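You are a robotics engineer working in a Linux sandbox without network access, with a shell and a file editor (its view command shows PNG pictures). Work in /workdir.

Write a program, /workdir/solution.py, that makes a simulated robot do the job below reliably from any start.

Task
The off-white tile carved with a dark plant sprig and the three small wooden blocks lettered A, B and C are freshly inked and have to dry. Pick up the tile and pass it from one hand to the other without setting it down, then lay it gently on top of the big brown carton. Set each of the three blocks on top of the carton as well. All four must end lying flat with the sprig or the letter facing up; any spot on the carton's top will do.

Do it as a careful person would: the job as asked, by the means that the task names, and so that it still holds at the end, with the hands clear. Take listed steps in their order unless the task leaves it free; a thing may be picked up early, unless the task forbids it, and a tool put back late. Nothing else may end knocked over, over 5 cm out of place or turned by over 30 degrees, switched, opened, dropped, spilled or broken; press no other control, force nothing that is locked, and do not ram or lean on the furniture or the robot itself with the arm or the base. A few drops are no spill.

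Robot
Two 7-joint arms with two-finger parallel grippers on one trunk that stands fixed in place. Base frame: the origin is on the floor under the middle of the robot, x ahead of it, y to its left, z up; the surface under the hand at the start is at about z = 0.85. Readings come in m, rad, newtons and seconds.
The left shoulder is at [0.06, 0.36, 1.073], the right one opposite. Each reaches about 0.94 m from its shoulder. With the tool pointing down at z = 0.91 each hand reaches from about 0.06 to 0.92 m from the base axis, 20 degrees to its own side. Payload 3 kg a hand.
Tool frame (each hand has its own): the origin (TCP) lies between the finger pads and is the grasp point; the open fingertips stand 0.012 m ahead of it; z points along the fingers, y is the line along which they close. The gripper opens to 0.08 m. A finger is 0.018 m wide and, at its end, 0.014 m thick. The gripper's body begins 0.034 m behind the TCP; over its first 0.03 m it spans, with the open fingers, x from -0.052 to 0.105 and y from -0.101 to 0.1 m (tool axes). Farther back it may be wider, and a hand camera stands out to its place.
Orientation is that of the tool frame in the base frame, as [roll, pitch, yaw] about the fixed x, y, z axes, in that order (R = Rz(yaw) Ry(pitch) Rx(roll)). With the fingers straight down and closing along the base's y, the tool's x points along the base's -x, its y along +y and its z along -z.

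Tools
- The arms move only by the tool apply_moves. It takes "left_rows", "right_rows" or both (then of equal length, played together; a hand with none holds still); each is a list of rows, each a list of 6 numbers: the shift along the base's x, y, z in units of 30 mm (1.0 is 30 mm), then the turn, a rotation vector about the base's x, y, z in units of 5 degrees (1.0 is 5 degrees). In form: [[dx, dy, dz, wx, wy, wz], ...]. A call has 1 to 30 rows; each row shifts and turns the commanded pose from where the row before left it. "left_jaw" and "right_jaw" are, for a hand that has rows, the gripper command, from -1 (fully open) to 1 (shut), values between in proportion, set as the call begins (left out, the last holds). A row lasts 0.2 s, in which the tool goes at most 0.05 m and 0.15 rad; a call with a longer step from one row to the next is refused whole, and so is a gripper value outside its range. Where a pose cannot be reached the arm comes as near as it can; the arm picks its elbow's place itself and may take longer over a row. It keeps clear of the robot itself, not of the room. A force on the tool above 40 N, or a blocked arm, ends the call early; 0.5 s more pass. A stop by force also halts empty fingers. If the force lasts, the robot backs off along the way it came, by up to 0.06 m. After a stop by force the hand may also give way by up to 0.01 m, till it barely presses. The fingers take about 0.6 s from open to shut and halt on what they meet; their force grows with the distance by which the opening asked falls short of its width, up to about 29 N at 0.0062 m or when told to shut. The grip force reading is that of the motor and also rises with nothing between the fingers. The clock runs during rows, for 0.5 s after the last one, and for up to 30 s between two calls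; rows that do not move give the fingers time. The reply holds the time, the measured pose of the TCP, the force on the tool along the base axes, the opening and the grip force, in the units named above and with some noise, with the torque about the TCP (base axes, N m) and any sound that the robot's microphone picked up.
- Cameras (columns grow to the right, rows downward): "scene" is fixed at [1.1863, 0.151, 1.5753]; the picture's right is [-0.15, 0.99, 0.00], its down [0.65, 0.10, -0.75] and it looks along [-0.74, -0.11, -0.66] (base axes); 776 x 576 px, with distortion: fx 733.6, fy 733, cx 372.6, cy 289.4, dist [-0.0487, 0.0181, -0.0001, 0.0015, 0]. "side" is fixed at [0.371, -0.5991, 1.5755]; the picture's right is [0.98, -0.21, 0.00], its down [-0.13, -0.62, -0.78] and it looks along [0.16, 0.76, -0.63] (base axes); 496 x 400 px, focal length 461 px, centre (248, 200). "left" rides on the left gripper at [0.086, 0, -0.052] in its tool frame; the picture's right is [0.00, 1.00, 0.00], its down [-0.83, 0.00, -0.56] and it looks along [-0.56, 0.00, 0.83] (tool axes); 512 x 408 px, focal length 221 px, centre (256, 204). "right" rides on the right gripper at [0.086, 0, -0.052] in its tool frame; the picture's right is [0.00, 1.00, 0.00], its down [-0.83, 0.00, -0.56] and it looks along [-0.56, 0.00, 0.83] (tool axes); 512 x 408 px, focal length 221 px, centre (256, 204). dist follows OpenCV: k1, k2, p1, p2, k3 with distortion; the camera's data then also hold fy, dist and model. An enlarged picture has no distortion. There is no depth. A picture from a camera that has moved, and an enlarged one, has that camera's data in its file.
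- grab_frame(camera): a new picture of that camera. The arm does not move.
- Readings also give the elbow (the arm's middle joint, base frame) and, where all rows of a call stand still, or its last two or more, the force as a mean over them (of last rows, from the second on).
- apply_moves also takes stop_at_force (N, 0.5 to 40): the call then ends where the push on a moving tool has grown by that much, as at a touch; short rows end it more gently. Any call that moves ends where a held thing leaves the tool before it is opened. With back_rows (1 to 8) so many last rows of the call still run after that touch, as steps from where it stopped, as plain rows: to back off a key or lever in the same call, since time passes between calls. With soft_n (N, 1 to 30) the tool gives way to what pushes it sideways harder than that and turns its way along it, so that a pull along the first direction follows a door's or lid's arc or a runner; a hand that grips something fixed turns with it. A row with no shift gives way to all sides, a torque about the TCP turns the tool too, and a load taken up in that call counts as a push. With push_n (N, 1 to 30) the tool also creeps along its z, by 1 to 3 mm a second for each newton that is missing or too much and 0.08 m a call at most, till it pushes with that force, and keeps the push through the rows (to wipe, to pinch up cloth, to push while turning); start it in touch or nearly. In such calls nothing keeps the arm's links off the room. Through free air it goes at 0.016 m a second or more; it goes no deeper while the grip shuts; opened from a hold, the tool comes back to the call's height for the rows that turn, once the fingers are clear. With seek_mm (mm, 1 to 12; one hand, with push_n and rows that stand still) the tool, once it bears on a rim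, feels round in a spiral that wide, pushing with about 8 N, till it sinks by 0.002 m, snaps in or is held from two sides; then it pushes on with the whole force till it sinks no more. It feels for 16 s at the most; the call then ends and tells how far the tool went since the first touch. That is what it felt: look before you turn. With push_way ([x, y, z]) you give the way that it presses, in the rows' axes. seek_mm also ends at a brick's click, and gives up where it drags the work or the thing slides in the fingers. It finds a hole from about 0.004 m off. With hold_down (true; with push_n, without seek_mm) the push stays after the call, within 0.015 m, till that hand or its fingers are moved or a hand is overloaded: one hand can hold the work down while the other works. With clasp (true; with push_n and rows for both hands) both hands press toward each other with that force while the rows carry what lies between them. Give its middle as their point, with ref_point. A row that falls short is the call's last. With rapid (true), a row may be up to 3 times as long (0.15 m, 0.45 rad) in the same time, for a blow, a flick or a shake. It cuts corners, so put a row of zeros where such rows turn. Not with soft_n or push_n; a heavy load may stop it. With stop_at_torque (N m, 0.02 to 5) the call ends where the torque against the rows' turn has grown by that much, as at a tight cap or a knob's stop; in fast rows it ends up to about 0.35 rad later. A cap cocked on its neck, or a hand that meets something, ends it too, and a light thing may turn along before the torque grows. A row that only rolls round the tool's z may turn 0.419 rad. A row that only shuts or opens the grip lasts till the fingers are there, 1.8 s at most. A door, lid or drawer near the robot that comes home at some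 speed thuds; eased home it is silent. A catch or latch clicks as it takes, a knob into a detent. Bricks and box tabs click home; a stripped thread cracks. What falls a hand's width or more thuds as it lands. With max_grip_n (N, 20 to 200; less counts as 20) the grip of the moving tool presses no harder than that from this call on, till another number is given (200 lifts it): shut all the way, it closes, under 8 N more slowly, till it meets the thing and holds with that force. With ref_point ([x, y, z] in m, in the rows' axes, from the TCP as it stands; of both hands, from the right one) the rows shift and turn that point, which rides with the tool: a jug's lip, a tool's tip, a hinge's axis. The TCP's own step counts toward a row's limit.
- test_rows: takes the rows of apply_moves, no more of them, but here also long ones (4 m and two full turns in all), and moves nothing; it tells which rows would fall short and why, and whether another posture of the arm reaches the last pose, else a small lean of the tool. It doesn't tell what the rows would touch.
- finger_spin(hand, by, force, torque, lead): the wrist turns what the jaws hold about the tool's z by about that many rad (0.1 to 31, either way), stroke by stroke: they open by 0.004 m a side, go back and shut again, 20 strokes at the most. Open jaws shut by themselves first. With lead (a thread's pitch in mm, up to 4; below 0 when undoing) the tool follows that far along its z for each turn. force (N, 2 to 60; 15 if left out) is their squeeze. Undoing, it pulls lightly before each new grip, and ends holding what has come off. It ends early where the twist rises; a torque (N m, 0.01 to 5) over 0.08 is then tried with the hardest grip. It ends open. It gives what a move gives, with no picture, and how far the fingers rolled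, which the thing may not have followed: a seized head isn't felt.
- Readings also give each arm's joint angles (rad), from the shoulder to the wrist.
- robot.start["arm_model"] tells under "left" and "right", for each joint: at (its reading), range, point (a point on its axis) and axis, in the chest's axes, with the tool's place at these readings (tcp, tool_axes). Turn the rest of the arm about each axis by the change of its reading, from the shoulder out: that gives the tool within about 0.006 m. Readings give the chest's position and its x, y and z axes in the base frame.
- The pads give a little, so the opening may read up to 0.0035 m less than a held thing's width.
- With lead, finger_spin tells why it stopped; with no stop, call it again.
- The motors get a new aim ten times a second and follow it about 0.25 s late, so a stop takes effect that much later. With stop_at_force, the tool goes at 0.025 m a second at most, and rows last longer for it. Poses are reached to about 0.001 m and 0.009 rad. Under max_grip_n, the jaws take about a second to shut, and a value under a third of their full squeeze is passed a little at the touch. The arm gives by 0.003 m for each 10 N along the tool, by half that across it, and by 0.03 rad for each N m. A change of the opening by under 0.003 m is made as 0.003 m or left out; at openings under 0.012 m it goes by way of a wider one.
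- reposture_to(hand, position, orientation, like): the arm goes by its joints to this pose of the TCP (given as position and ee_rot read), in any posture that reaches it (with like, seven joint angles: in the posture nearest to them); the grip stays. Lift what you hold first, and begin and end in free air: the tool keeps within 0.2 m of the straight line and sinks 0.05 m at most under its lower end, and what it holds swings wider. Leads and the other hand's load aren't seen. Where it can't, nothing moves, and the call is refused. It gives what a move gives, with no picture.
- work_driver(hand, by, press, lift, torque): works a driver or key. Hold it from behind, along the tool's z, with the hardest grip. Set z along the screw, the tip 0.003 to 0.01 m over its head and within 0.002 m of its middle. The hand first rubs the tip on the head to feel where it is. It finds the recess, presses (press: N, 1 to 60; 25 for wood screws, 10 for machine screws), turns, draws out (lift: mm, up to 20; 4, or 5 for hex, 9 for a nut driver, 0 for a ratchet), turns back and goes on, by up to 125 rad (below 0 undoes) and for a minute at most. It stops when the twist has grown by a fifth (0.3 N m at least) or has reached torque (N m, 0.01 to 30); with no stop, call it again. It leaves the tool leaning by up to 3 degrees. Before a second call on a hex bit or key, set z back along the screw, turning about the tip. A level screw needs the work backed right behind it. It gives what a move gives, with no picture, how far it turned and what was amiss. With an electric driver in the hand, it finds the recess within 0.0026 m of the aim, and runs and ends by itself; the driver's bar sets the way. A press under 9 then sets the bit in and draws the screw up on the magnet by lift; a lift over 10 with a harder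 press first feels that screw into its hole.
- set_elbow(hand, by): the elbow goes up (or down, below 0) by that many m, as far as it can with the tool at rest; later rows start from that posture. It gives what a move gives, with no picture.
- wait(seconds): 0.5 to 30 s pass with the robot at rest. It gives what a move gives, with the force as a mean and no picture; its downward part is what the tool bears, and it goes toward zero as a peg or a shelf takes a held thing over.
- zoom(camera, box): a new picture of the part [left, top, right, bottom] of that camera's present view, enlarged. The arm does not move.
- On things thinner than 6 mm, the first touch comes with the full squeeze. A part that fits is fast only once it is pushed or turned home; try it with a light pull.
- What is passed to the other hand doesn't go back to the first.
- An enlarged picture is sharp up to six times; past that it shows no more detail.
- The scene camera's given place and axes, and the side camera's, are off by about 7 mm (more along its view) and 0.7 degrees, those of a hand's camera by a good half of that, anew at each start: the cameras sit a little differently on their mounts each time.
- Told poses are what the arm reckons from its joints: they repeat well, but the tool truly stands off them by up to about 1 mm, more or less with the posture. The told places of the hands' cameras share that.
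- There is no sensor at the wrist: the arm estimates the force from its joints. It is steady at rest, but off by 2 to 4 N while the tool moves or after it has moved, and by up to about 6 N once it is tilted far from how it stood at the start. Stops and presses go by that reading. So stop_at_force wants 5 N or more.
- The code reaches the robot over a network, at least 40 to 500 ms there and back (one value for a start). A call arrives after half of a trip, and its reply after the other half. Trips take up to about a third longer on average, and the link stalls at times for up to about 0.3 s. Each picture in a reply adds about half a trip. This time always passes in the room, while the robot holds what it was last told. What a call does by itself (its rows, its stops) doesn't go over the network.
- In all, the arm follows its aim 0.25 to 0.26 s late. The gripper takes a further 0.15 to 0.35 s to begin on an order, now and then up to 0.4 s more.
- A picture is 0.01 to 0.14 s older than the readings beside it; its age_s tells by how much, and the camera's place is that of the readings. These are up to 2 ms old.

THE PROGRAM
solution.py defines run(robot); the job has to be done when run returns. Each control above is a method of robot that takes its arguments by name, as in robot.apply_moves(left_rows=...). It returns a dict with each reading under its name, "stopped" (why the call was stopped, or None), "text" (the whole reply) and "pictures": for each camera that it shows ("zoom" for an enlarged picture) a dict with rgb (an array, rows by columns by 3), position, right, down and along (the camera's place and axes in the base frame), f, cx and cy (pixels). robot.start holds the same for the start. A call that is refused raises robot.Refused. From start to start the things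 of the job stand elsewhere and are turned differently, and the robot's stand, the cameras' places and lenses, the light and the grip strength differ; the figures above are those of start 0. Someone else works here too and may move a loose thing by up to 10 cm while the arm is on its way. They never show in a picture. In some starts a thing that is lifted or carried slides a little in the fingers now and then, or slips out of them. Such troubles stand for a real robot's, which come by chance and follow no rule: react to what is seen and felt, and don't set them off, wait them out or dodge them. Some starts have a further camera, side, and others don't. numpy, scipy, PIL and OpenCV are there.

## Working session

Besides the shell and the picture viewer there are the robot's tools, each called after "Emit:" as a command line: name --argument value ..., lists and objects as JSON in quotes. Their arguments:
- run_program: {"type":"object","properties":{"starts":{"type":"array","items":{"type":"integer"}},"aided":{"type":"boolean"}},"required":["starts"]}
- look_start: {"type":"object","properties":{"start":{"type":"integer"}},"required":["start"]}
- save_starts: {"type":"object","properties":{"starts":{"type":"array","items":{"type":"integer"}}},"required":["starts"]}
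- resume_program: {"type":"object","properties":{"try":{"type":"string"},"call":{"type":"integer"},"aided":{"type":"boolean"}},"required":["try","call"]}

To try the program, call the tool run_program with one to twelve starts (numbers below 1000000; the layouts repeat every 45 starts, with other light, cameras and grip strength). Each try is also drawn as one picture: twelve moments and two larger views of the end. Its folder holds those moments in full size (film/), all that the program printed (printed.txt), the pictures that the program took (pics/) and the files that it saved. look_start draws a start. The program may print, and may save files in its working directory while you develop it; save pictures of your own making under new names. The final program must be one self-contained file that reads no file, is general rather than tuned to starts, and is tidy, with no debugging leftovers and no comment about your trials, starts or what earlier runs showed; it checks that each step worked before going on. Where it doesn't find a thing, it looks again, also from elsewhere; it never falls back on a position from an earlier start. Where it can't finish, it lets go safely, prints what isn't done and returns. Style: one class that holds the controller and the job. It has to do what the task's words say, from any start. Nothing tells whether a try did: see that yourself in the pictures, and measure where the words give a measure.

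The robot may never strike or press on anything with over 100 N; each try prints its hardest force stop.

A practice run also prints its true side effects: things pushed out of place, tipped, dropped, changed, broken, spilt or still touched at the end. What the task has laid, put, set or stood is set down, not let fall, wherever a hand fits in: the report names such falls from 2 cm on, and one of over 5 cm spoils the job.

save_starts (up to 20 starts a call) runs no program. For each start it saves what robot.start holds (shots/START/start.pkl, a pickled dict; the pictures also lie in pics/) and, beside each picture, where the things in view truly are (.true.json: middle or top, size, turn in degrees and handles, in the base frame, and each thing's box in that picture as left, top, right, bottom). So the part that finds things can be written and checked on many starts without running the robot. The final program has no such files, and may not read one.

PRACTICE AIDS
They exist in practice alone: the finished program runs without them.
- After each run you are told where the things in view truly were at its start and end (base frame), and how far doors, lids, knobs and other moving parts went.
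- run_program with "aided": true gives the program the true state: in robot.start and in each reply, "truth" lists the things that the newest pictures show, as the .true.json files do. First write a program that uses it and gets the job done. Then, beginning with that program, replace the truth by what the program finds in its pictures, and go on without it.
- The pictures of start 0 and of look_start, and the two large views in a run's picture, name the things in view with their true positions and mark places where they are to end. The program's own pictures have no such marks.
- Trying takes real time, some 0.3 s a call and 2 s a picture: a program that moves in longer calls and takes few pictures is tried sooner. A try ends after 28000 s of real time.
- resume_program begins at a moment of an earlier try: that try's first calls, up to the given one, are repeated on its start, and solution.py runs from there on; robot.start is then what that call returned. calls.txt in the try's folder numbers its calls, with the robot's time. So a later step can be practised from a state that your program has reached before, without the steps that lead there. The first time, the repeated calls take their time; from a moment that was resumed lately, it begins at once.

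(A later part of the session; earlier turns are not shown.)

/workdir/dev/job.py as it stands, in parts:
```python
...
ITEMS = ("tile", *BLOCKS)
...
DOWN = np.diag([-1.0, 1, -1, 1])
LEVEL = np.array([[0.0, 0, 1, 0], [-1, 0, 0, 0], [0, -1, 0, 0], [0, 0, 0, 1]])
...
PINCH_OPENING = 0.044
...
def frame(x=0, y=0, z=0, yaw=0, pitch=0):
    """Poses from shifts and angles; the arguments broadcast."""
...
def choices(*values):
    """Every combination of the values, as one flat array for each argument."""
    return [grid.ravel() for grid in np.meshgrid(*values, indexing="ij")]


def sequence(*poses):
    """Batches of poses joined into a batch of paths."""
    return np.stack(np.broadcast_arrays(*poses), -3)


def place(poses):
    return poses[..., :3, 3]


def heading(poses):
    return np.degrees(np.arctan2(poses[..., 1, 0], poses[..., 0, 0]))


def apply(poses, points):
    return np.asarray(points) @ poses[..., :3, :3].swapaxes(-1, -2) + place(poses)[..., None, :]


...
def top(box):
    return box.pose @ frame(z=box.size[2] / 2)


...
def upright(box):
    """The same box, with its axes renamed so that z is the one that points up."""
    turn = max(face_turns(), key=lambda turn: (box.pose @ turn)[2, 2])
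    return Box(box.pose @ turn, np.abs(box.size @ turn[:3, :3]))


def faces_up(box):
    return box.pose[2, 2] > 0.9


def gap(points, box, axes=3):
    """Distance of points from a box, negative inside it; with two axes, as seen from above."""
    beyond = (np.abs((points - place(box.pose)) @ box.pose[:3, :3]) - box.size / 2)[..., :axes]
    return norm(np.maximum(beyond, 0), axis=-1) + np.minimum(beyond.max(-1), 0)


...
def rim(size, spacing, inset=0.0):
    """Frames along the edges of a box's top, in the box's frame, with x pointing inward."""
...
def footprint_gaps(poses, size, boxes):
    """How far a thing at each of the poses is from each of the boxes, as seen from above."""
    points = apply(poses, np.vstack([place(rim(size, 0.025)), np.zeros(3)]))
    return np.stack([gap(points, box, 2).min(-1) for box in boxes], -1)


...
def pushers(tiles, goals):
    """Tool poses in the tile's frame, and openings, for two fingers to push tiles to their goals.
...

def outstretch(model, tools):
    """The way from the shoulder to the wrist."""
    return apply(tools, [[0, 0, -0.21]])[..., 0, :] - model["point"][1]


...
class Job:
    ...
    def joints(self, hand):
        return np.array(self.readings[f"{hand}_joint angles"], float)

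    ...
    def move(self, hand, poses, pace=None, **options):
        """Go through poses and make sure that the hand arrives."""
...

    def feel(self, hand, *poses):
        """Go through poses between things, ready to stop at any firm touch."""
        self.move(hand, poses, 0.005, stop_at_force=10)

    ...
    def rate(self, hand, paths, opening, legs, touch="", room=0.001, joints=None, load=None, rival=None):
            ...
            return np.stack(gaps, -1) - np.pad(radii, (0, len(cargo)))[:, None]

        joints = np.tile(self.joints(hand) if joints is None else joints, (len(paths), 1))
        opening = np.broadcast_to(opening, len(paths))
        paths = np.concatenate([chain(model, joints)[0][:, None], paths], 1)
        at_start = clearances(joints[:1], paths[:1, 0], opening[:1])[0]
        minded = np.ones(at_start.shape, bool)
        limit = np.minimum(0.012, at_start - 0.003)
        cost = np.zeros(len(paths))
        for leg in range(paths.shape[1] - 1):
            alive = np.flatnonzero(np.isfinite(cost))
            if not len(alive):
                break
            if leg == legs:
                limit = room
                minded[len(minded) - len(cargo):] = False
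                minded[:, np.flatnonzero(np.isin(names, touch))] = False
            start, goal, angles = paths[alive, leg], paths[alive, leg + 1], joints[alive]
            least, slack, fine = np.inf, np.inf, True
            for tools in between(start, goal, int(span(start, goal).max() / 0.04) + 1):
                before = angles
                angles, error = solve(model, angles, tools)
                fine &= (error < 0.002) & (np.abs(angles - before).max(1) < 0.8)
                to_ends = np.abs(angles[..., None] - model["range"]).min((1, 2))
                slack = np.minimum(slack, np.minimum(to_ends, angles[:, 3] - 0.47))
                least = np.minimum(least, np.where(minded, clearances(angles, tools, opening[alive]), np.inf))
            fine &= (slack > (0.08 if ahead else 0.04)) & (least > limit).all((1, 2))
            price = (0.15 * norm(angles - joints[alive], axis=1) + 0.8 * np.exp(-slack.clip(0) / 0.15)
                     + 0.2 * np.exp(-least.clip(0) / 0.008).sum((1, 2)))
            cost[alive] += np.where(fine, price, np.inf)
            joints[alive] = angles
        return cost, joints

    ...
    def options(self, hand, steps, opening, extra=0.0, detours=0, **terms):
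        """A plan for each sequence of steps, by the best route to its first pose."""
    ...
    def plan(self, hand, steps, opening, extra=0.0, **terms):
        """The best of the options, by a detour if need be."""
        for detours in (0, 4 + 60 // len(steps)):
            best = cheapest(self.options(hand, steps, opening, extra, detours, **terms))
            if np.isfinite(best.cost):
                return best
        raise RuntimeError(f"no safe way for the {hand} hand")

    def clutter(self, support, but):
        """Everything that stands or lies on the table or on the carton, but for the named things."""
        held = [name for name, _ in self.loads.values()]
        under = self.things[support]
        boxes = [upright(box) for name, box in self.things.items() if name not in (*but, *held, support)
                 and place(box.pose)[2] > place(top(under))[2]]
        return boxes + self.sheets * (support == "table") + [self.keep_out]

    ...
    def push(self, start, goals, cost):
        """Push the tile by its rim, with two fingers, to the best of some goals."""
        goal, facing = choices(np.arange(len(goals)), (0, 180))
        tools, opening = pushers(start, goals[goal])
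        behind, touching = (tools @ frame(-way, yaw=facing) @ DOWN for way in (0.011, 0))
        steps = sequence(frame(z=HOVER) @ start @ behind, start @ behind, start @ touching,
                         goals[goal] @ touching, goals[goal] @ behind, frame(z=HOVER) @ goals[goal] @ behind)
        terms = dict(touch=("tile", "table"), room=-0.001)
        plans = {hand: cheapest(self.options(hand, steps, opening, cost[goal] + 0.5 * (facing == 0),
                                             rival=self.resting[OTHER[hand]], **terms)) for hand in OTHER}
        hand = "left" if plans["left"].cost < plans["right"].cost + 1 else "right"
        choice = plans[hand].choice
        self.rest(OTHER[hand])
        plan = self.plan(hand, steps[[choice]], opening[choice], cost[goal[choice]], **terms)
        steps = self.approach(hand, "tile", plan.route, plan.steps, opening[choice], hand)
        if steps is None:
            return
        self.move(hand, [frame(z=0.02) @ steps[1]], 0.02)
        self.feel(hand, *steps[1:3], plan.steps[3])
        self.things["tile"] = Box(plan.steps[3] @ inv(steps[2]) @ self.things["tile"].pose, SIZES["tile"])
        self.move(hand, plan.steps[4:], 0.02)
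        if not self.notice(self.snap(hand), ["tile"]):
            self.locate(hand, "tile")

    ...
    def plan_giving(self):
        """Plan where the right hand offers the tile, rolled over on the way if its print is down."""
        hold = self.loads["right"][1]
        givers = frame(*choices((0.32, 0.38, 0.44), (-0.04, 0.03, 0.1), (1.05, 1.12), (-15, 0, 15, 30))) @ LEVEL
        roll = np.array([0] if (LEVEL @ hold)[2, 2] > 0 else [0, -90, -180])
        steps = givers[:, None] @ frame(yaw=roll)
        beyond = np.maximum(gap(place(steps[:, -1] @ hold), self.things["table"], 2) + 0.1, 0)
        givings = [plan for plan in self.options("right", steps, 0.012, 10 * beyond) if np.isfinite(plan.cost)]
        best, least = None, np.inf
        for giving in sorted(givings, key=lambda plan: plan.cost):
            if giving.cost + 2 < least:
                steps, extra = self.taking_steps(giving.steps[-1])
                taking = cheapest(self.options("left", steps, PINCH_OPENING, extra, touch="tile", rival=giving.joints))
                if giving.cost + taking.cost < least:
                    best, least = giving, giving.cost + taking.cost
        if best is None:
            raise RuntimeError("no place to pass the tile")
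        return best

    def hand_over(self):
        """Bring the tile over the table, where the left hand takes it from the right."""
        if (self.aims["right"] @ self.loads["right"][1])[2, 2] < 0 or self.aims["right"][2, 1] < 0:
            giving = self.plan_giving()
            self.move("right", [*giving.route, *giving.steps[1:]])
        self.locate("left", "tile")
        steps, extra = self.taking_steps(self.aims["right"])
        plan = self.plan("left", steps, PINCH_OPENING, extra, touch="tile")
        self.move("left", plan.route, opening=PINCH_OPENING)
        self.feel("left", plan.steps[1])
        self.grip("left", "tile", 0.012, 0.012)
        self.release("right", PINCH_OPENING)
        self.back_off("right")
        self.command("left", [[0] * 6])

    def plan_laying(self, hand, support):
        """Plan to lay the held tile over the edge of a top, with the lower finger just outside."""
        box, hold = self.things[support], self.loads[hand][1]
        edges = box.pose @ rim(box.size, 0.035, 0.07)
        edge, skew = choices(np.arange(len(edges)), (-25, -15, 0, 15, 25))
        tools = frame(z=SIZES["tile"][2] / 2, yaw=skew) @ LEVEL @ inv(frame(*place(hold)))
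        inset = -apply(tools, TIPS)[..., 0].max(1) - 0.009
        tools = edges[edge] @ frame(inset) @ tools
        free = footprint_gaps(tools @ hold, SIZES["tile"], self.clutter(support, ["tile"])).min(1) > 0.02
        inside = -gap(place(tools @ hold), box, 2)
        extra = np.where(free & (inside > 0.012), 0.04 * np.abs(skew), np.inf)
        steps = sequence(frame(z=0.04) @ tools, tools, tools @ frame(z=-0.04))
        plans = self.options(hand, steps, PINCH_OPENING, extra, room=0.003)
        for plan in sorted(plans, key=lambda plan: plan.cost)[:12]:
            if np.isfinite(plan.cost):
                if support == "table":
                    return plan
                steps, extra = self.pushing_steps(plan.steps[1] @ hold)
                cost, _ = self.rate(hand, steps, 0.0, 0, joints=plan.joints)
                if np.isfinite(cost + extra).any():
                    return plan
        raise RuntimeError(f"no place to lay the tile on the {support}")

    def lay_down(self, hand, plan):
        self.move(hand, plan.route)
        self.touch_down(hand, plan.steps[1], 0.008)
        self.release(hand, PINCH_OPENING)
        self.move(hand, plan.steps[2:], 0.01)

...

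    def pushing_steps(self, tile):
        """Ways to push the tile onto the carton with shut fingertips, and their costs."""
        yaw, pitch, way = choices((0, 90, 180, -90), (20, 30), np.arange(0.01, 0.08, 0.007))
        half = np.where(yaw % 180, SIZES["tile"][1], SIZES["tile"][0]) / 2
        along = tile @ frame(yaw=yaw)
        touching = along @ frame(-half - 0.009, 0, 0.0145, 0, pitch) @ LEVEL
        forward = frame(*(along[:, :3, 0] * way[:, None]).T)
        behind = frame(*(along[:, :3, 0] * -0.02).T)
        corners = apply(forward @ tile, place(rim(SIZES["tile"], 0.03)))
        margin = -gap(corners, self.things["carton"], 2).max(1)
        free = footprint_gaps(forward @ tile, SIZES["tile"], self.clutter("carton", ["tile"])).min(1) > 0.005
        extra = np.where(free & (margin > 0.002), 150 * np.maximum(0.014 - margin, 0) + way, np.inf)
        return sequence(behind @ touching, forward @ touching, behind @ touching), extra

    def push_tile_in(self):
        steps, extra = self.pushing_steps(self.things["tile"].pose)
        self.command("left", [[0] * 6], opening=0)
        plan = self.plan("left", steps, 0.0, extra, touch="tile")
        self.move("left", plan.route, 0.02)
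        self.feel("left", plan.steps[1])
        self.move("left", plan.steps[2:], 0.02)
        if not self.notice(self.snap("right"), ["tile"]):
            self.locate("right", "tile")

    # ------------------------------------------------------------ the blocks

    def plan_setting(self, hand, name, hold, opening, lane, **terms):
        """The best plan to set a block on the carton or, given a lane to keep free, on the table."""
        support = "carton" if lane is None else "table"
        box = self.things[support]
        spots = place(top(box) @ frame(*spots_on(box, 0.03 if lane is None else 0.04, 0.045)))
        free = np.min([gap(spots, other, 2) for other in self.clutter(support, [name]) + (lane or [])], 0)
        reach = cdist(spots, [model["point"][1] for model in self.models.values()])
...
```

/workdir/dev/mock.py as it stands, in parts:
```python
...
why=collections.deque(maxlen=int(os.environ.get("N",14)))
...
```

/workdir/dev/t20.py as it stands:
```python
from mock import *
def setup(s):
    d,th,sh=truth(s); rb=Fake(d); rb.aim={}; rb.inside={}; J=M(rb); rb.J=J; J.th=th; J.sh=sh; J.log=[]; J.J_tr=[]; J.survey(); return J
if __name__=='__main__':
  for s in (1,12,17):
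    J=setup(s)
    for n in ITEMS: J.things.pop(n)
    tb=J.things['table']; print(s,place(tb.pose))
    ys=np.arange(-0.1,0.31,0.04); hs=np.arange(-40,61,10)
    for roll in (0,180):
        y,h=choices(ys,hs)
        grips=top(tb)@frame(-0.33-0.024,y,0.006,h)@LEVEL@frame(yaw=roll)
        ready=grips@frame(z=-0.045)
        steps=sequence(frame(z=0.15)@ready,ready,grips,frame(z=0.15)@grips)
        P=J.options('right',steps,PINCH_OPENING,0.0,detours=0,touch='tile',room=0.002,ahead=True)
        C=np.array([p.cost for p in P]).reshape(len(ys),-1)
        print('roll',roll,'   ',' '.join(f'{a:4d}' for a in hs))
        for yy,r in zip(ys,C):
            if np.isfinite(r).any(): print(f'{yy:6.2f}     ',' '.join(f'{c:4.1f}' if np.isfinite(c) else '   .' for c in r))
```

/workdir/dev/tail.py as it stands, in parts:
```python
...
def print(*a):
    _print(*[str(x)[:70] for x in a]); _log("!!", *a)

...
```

```bash
cd /workdir/dev && python - <<'E'
s=open('job.py').read()
def sub(a,b,cnt=1):
    global s
    assert s.count(a)>=1,a
    s=s.replace(a,b,cnt)
def cut(a,b,new):
    global s
    i=s.index(a); j=s.index(b,i); s=s[:i]+new+s[j:]
sub('''        roll = np.array([0] if (LEVEL @ hold)[2, 2] > 0 else [0, -90, -180])
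''','''        rolled = (LEVEL @ hold)[2, 2] < 0
        roll = [-180 * rolled] if faces_up(self.things["tile"]) else [0, -90, -180]
''')
sub('''        if (self.aims["right"] @ self.loads["right"][1])[2, 2] < 0 or self.aims["right"][2, 1] < 0:
            giving = self.plan_giving()
            self.move("right", [*giving.route, *giving.steps[1:]])
''','''        giving = self.plan_giving()
        self.move("right", [*giving.route, *giving.steps[1:]])
''')
cut('''        plans = self.options(hand, steps, PINCH_OPENING, extra, room=0.003)''','    def lay_down(','''        far = norm(outstretch(self.models["right"], tools @ frame(z=-0.03) @ inv(LEVEL) @ DOWN), axis=1)
        return self.plan(hand, steps, PINCH_OPENING, extra + 30 * np.maximum(far - 0.7, 0), room=0.003)

''')
sub('(-25, -15, 0, 15, 25))','(-35, -25, -15, 0, 15, 25, 35))')
sub('edges = box.pose @ rim(box.size, 0.035, 0.07)','edges = box.pose @ rim(box.size, 0.025, 0.05)')
sub('''extra = np.where(free & (inside > 0.012), 0.04 * np.abs(skew), np.inf)''','''extra = np.where(free & (inside > 0.012), 0.02 * np.abs(skew) + 100 * np.maximum(0.025 - inside, 0), np.inf)''')
cut('    def pushing_steps(','    # ------------------------------------------------------------ the blocks','''    def push_tile_in(self):
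        """Push the tile until all of it lies on the carton."""
        tile, carton = upright(self.things["tile"]), self.things["carton"]
        yaw, way = choices(np.arange(0, 360, 15), np.arange(0.01, 0.13, 0.005))
        goals = tile.pose @ frame(yaw=yaw) @ frame(way, yaw=-yaw)
        margin = -gap(apply(goals, place(rim(tile.size, 0.03))), carton, 2).max(1)
        free = footprint_gaps(goals, tile.size, self.clutter("carton", ["tile"])).min(1) > 0.005
        cost = np.where(free & (margin > 0.004), 150 * np.maximum(0.016 - margin, 0) + 20 * way, np.inf)
        best = np.argsort(cost)[:40]
        self.push(tile.pose, goals[best], cost[best])

''')
sub('''terms = dict(touch=("tile", "table"), room=-0.001)''','''terms = dict(touch="tile", room=0.001)''')
open('job.py','w').write(s)
m=open('mock.py').read()
i=m.index("    def feel("); j=m.index("    def lay_down(")
m=m[:i]+"""    def push_tile_in(s):
        if len(s.log)>22: raise RuntimeError('loop')
        super().push_tile_in(); s.log.append(f'in{s.margin("tile")*1000:.0f}')
    def approach(s,h,n,*a):
        if n=='tile' and a[-1]==h: s.log.append(h[0].upper())
        return super().approach(h,n,*a)
"""+m[j:]
open('mock.py','w').write(m)
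E
time python mock.py all
```

```text
0 cpu 17 sim 197 calls 73 slack 0.20 P P62/71 P P72/15 r:tile(11) l:tile(-108) lay(-71,43) L in16 l:C >c l:B >c l:A >c | All four lie on the carton.
1 cpu 15 sim 169 calls 63 slack 0.58 P P223/15 r:tile(-33) l:tile(-105) lay(-69,39) R in17 r:B >c r:C >c r:A >c | All four lie on the carton.
2 cpu 14 sim 202 calls 70 slack 0.29 P P170/20 r:tile(-0) l:tile(-115) lay(-57,39) R in17 r:B >c l:A >c r:C >c | All four lie on the carton.
3 cpu 16 sim 183 calls 65 slack 0.30 P P236/26 r:tile(-10) l:tile(-170) lay(-73,43) R in18 r:C >c r:B >c r:A >c | All four lie on the carton.
4 cpu 9 sim 118 calls 46 slack 0.30 P P62/26 r:tile(-1) l:tile(-160) lay(-72,43) | Trouble: no safe way for the right hand; Not on the carton as asked: tile, A, B, C
5 cpu 17 sim 196 calls 71 slack 0.21 P P81/71 P P72/15 r:tile(11) l:tile(-108) lay(-75,43) L in16 l:B >c l:A >c r:C >c | All four lie on the carton.
6 cpu 20 sim 196 calls 71 slack 0.27 P P41/15 r:tile(5) l:tile(-118) lay(-64,45) L in18 l:C >c r:B >c l:A >c | All four lie on the carton.
7 cpu 16 sim 214 calls 78 slack 0.17 P P99/26 r:tile(1) l:tile(-177) lay(-60,35) R in18 r:C >c r:A >c l:B >t r:B >c | All four lie on the carton.
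8 cpu 17 sim 205 calls 76 slack 0.11 P P45/15 r:tile(0) l:tile(-130) lay(-46,57) R in18 r:B >c r:A >c l:C >t r:C >c | All four lie on the carton.
9 cpu 16 sim 190 calls 69 slack 0.14 P P33/26 r:tile(7) l:tile(-145) lay(-60,42) L in16 r:A >c r:B >c l:C >c | All four lie on the carton.
10 cpu 16 sim 177 calls 64 slack 0.13 P P74/26 r:tile(5) l:tile(-165) lay(-71,40) R in17 r:B >c r:A >c r:C >c | All four lie on the carton.
11 cpu 19 sim 185 calls 67 slack 0.14 P P116/26 r:tile(4) l:tile(-165) lay(-72,30) L in18 r:B >c r:A >c r:C >c | All four lie on the carton.
12 cpu 13 sim 196 calls 69 slack 0.12 P P102/15 r:tile(4) l:tile(-125) lay(-76,43) R in10 l:C >c r:A >c r:B >c | All four lie on the carton.
13 cpu 15 sim 190 calls 68 slack 0.36 P P196/15 r:tile(-38) l:tile(-175) lay(-56,37) L in16 r:A >c l:C >c r:B >c | All four lie on the carton.
14 cpu 21 sim 193 calls 66 slack 0.17 P P71/26 r:tile(5) l:tile(-160) lay(-60,42) R in19 r:B >c r:C >c r:A >c | All four lie on the carton.
15 cpu 15 sim 186 calls 68 slack 0.23 P P135/15 r:tile(0) l:tile(-105) lay(-65,50) R in17 r:A >c r:C >c r:B >c | All four lie on the carton.
16 cpu 21 sim 196 calls 68 slack 0.08 P P99/26 r:tile(4) l:tile(-145) lay(-44,57) R in17 l:B >c r:C >c r:A >c | All four lie on the carton.
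17 cpu 21 sim 149 calls 55 slack 0.00 P P30/15 r:tile(-22) l:tile(-130) lay(-64,51) R in16 l:C >c l:B >t | Trouble: the left hand didn't arrive: out of reach; Trouble: no safe way for the left hand; Not on the carton as asked: A, B
18 cpu 21 sim 176 calls 64 slack 0.15 P P37/26 r:tile(10) l:tile(-160) lay(-58,42) R in16 r:B >c r:A >c r:C >c | All four lie on the carton.
19 cpu 20 sim 207 calls 72 slack 0.00 P P226/20 r:tile(-1) l:tile(-165) lay(-52,54) R in19 r:B >c r:A >c r:C >c | Trouble: the right hand didn't arrive: out of reach; All four lie on the carton.
20 cpu 17 sim 225 calls 86 slack 0.10 P P136/15 r:tile(5) l:tile(-110) lay(-65,46) R in19 r:B >c l:A >c l:C >t r:C >t >c r:C >c | All four lie on the carton.
21 cpu 18 sim 211 calls 80 slack 0.38 P P128/40 P P120/15 r:tile(-39) l:tile(-120) lay(-68,32) R in17 r:B >c r:A >c l:C >t r:C >c | All four lie on the carton.
22 cpu 16 sim 206 calls 75 slack 0.11 P P215/15 r:tile(-26) l:tile(-170) lay(-45,37) R in18 r:A >c r:C >c l:B >t r:B >c | All four lie on the carton.
23 cpu 18 sim 194 calls 67 slack 0.17 P P139/26 r:tile(1) l:tile(-162) lay(-53,45) R in17 l:C >c r:A >c r:B >c | All four lie on the carton.
24 cpu 9 sim 124 calls 48 slack 0.12 P P284/15 r:tile(8) l:tile(-115) lay(-80,43) | Trouble: no safe way for the right hand; Not on the carton as asked: tile, A, B, C
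25 cpu 10 sim 122 calls 47 slack 0.11 P P239/15 r:tile(3) l:tile(-100) lay(-74,43) | Trouble: no safe way for the right hand; Not on the carton as asked: tile, A, B, C
26 cpu 15 sim 207 calls 77 slack 0.31 P P177/15 r:tile(8) l:tile(-120) lay(-71,43) L in17 r:C >c r:B >c l:A >t r:A >c | All four lie on the carton.
27 cpu 21 sim 223 calls 84 slack 0.38 P l:B >t P P200/15 r:tile(-38) l:tile(-118) lay(-61,35) R in15 r:B >c r:A >c l:C >t r:C >c | All four lie on the carton.
28 cpu 8 sim 123 calls 47 slack 0.11 P P206/26 r:tile(-0) l:tile(-160) lay(-65,43) | Trouble: no safe way for the right hand; Not on the carton as asked: tile, A, B, C
29 cpu 15 sim 187 calls 67 slack 0.37 P P84/15 r:tile(-23) l:tile(-125) lay(-60,32) R in17 r:B >c l:A >c r:C >c | All four lie on the carton.
30 cpu 13 sim 172 calls 64 slack 0.07 P P118/15 r:tile(-34) l:tile(-98) lay(-45,43) R in16 r:B >c r:C >c r:A >c | All four lie on the carton.
31 cpu 18 sim 222 calls 80 slack 0.09 P r:A >t P P186/15 r:tile(3) l:tile(-110) lay(-47,57) R in18 l:C >c r:B >c r:A >c | All four lie on the carton.
32 cpu 21 sim 180 calls 66 slack 0.15 P P135/26 r:tile(0) l:tile(-162) lay(-62,35) R in15 r:C >c r:B >c r:A >c | All four lie on the carton.
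33 cpu 15 sim 180 calls 65 slack 0.10 P P53/26 r:tile(4) l:tile(-160) lay(-57,37) R in18 r:B >c r:A >c r:C >c | All four lie on the carton.
34 cpu 18 sim 195 calls 69 slack 0.14 P P88/20 r:tile(9) l:tile(-130) lay(-78,43) L in17 l:A >c r:C >c l:B >c | All four lie on the carton.
35 cpu 15 sim 183 calls 66 slack 0.15 P P46/26 r:tile(3) l:tile(-170) lay(-53,37) R in15 l:C >c r:B >c r:A >c | All four lie on the carton.
36 cpu 12 sim 177 calls 64 slack 0.47 P P213/15 r:tile(-36) l:tile(-98) lay(-60,45) R in18 r:A >c r:B >c r:C >c | All four lie on the carton.
37 cpu 15 sim 179 calls 66 slack 0.37 P P133/26 r:tile(3) l:tile(-150) lay(-71,43) L in17 l:C >c l:A >c r:B >c | All four lie on the carton.
38 cpu 7 sim 44 calls 21 slack 0.92 P P P P | Trouble: no place at the table's edge to pinch the tile; Not on the carton as asked: tile, A, B, C
39 cpu 15 sim 180 calls 66 slack 0.51 P P103/26 r:tile(-9) l:tile(-165) lay(-80,43) R in17 r:A >c r:C >c r:B >c | All four lie on the carton.
40 cpu 13 sim 173 calls 64 slack 0.43 P P213/26 r:tile(-4) l:tile(-167) lay(-65,35) R in18 r:A >c r:C >c r:B >c | All four lie on the carton.
41 cpu 15 sim 185 calls 67 slack 0.26 P P171/26 r:tile(-11) l:tile(-170) lay(-78,43) R in18 r:C >c l:A >c r:B >c | All four lie on the carton.
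42 cpu 9 sim 115 calls 46 slack 0.14 P P92/20 r:tile(6) l:tile(-145) lay(-74,43) | Trouble: no safe way for the right hand; Not on the carton as asked: tile, A, B, C
43 cpu 8 sim 120 calls 47 slack 0.16 P P178/15 r:tile(-1) l:tile(-125) lay(-73,43) | Trouble: no safe way for the right hand; Not on the carton as asked: tile, A, B, C
44 cpu 12 sim 179 calls 66 slack 0.21 P P168/26 r:tile(-1) l:tile(178) lay(-59,35) R in15 r:C >c r:B >c r:A >c | All four lie on the carton.
real	5m51.647s
user	11m26.011s
sys	0m1.810s
```

```bash
cd /workdir/dev && python - <<'E'
s=open('job.py').read()
def sub(a,b,cnt=1):
    global s
    assert s.count(a)>=1,a
    s=s.replace(a,b,cnt)
sub('''        goal, facing = choices(np.arange(len(goals)), (0, 180))
        tools, opening = pushers(start, goals[goal])
        behind, touching = (tools @ frame(-way, yaw=facing) @ DOWN for way in (0.011, 0))
''','''        goal, facing, lean = choices(np.arange(len(goals)), (0, 180), (0, 1))
        tools, opening = pushers(start, goals[goal])
        leaning = frame(-0.0036 * lean, 0, 0.0014 * lean, pitch=-20 * lean) @ frame(yaw=facing) @ DOWN
        behind, touching = (tools @ frame(-way) @ leaning for way in (0.011, 0))
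''')
sub("cost[goal] + 0.5 * (facing == 0),","cost[goal] + 0.5 * (facing == 0) + 1.5 * lean,")
sub('''        far = norm(outstretch(self.models["right"], tools @ frame(z=-0.03) @ inv(LEVEL) @ DOWN), axis=1)
        return self.plan(hand, steps, PINCH_OPENING, extra + 30 * np.maximum(far - 0.7, 0), room=0.003)
''','''        far = norm(place(tools) - self.models[hand]["point"][1], axis=1)
        return self.plan(hand, steps, PINCH_OPENING, extra + 10 * far, room=0.003)
''')
sub('''        cost = np.zeros(len(paths))
''','''        least_slack = min(0.08 if ahead else 0.04, slack_of(model, joints[:1])[0] - 0.02)
        cost = np.zeros(len(paths))
''')
sub('''                to_ends = np.abs(angles[..., None] - model["range"]).min((1, 2))
                slack = np.minimum(slack, np.minimum(to_ends, angles[:, 3] - 0.47))
''','''                slack = np.minimum(slack, slack_of(model, angles))
''')
sub("(slack > (0.08 if ahead else 0.04))","(slack > least_slack)")
sub('''def outstretch(''','''def slack_of(model, joints):
    """How far the joints are from the ends of their ranges, and the elbow from stretching."""
    return np.minimum(np.abs(joints[..., None] - model["range"]).min((1, 2)), joints[:, 3] - 0.47)


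def outstretch(''')
open('job.py','w').write(s)
E
cat > t24.py <<'E'
from t20 import *
for s in (38,1):
    J=setup(s)
    tile=J.things['tile']; print(place(tile.pose),heading(tile.pose))
    for n in ITEMS: J.things.pop(n)
    tb=J.things['table']
    ys=np.arange(-0.1,0.25,0.02); hs=np.arange(-50,31,5)
    y,h=choices(ys,hs)
    grips=top(tb)@frame(-0.33-0.024,y,0.006,h)@LEVEL
    ready=grips@frame(z=-0.045); di=grips@frame(z=0.03)
    steps=sequence(frame(z=0.15)@ready,ready,grips,frame(z=0.03)@grips,frame(z=0.05)@di,frame(z=0.15)@di)
    P=J.options('right',steps,PINCH_OPENING,0.0,detours=0,touch='tile',room=0.002,rival=J.resting['left'])
    C=np.array([p.cost for p in P]).reshape(len(ys),-1)
    print('          ',' '.join(f'{a:4d}' for a in hs))
    for yy,r in zip(ys,C):
        if np.isfinite(r).any(): print(f'{yy:6.2f}    ',' '.join(f'{c:4.1f}' if np.isfinite(c) else '   .' for c in r))
E
python t24.py;  python mock.py 4 17 19 24 25 28 42 43
```

```text
[0.385 0.188 0.856] 168.0
            -50  -45  -40  -35  -30  -25  -20  -15  -10   -5    0    5   10   15   20   25   30
 -0.10        .    .    .    .    .    .    .    .    .  2.5    .    .    .    .    .    .    .
 -0.08        .    .    .    .    .    .    .    .    .    .  2.6    .    .    .    .    .    .
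 -0.06      1.1    .    .    .    .    .    .    .    .    .    .  3.1    .    .    .    .    .
[0.358 0.237 0.856] -173.0
            -50  -45  -40  -35  -30  -25  -20  -15  -10   -5    0    5   10   15   20   25   30
 -0.10        .    .    .    .    .  2.2  2.4  2.9    .    .    .    .    .    .    .    .    .
 -0.08        .    .    .    .    .    .  2.1  2.4  3.0    .    .    .    .    .    .    .    .
 -0.06        .    .    .    .    .    .    .  2.1  2.3  3.0    .    .    .    .    .    .    .
 -0.04        .    .    .    .    .    .    .    .  2.0  2.3  3.0    .    .    .    .    .    .
 -0.02        .    .    .    .    .    .    .    .    .  2.0  2.3  3.0    .    .    .    .    .
  0.00        .    .    .    .    .    .    .    .    .  2.1  2.0  2.4  3.3    .    .    .    .
  0.02        .    .    .    .    .    .    .    .    .    .    .  2.2  2.9    .    .    .    .
  0.04        .    .    .    .    .    .    .    .    .    .    .    .  2.6    .    .    .    .
4 cpu 22 sim 192 calls 67 slack 0.30 P P62/26 r:tile(-1) l:tile(-160) lay(-87,30) L in18 r:C >c r:A >c r:B >c | All four lie on the carton.
17 cpu 20 sim 252 calls 93 slack 0.00 P P30/15 r:tile(-22) l:tile(-130) lay(-64,51) R in16 l:C >c l:B >t r:B >c l:A >t r:A >c | Trouble: the left hand didn't arrive: out of reach; All four lie on the carton.
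19 cpu 9 sim 124 calls 47 slack 0.16 P P226/20 r:tile(-1) l:tile(-165) lay(-92,32) | Trouble: no safe way for the right hand; Not on the carton as asked: tile, A, B, C
24 cpu 19 sim 201 calls 69 slack 0.12 P P284/15 r:tile(8) l:tile(-115) lay(-95,30) L in18 r:A >c r:B >c r:C >c | All four lie on the carton.
25 cpu 13 sim 183 calls 65 slack 0.11 P P239/15 r:tile(3) l:tile(-100) lay(-89,30) R in18 r:B >c r:C >c r:A >c | All four lie on the carton.
28 cpu 19 sim 211 calls 74 slack 0.00 P P206/26 r:tile(-0) l:tile(-160) lay(-90,40) R in17 r:B >c r:C >c r:A >c | Trouble: the right hand didn't arrive: out of reach; All four lie on the carton.
42 cpu 20 sim 188 calls 69 slack 0.14 P P92/20 r:tile(6) l:tile(-145) lay(-89,30) L in18 r:B >c l:C >c r:A >c | All four lie on the carton.
43 cpu 15 sim 181 calls 65 slack 0.16 P P178/15 r:tile(-1) l:tile(-125) lay(-88,30) R in18 r:C >c r:B >c r:A >c | All four lie on the carton.
```

```bash
cd /workdir/dev && cat > t25.py <<'E'
from t20 import *
for s in (38,1):
    J=setup(s)
    for n in ITEMS: J.things.pop(n)
    tb=J.things['table']; print(list(J.things))
    for yb in (0.0,0.04,0.08):
      out=[]
      for h in (-55,-45,-35,-25,-15,-5,5,15):
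        grips=top(tb)@frame(-0.33-0.024,np.array([yb-place(tb.pose)[1]]),0.006,h)@LEVEL
        ready=grips@frame(z=-0.045); di=grips@frame(z=0.03)
        steps=sequence(frame(z=0.15)@ready,ready,grips,frame(z=0.03)@grips,frame(z=0.05)@di,frame(z=0.15)@di)
        why.clear()
        P=J.options('right',steps,PINCH_OPENING,0.0,detours=0,touch='tile',room=0.002,rival=J.resting['left'])
        out.append(f'{h}:'+(f'{P[0].cost:.1f}' if np.isfinite(P[0].cost) else str([w[6:].replace("'","").replace(': 1}','').replace(' {','') for w in why if 'ok' not in w][-1:])))
      print(yb,' '.join(out))
E
python t25.py; N=30 python mock.py v 19 | tail -12 | cut -c1-200
```

```text
['carton', 'table', 'book']
0.0 -55:['6/7fixed6:25'] -45:['7/7fixed4:1'] -35:['6/7fixed4:3'] -25:['6/7fixed4:3'] -15:['6/7fixed4:4'] -5:['7/7fixed4:4'] 5:3.1 15:['6/7q4']
0.04 -55:['5/7fixed6:25'] -45:['6/7fixed4:3'] -35:['6/7fixed4:3'] -25:['6/7fixed4:3'] -15:['6/7fixed4:3'] -5:['6/7fixed4:4'] 5:['7/7fixed4:4'] 15:[]
0.08 -55:['5/7fixed6:25'] -45:['5/7fixed6:25'] -35:['6/7fixed4:3'] -25:['6/7fixed4:3'] -15:['6/7fixed4:3'] -5:['6/7fixed4:3'] 5:['6/7fixed4:4'] 15:['8/7q2']
['carton', 'table', 'book']
0.0 -55:['6/7fixed6:25'] -45:['6/7fixed4:3'] -35:['5/7fixed4:4'] -25:['6/7fixed4:4'] -15:['7/7fixed4:4'] -5:2.1 5:2.4 15:['6/7q4']
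0.04 -55:['5/7q6'] -45:['6/7fixed4:3'] -35:['5/7fixed4:4'] -25:['5/7fixed4:4'] -15:['6/7fixed4:4'] -5:['7/7fixed4:4'] 5:['10/7fixed4:4'] 15:['10/7q4']
0.08 -55:['5/7fixed6:24'] -45:['5/7fixed4:3'] -35:['5/7fixed4:3'] -25:['5/7fixed4:4'] -15:['5/7fixed4:4'] -5:['6/7fixed4:4'] 5:['7/7fixed4:4'] 15:['10/7fixed4:4']
left 4/3 {'ok': 2}
left 0/7 {'ok': 46}
left 1/7 {'ok': 46}
left 2/7 {'ok': 46}
left 3/7 {'ok': 46}
left 4/7 {'ok': 46}
left 5/7 {'ok': 7, 'q5': 15, 'q6': 3, 'q2': 15, 'q7': 4, 'arm:9': 2}
left 6/7 {'q4': 3, 'ok': 3, 'q5': 1}
left 7/7 {'carton:20': 1, 'ok': 2}
left 8/7 {'ok': 2}
left 0/1 {'ok': 1}
19 cpu 16 sim 93 calls 32 slack 0.16 P P226/20 r:tile(-1) l:tile(-165) lay(-92,32) | 
```

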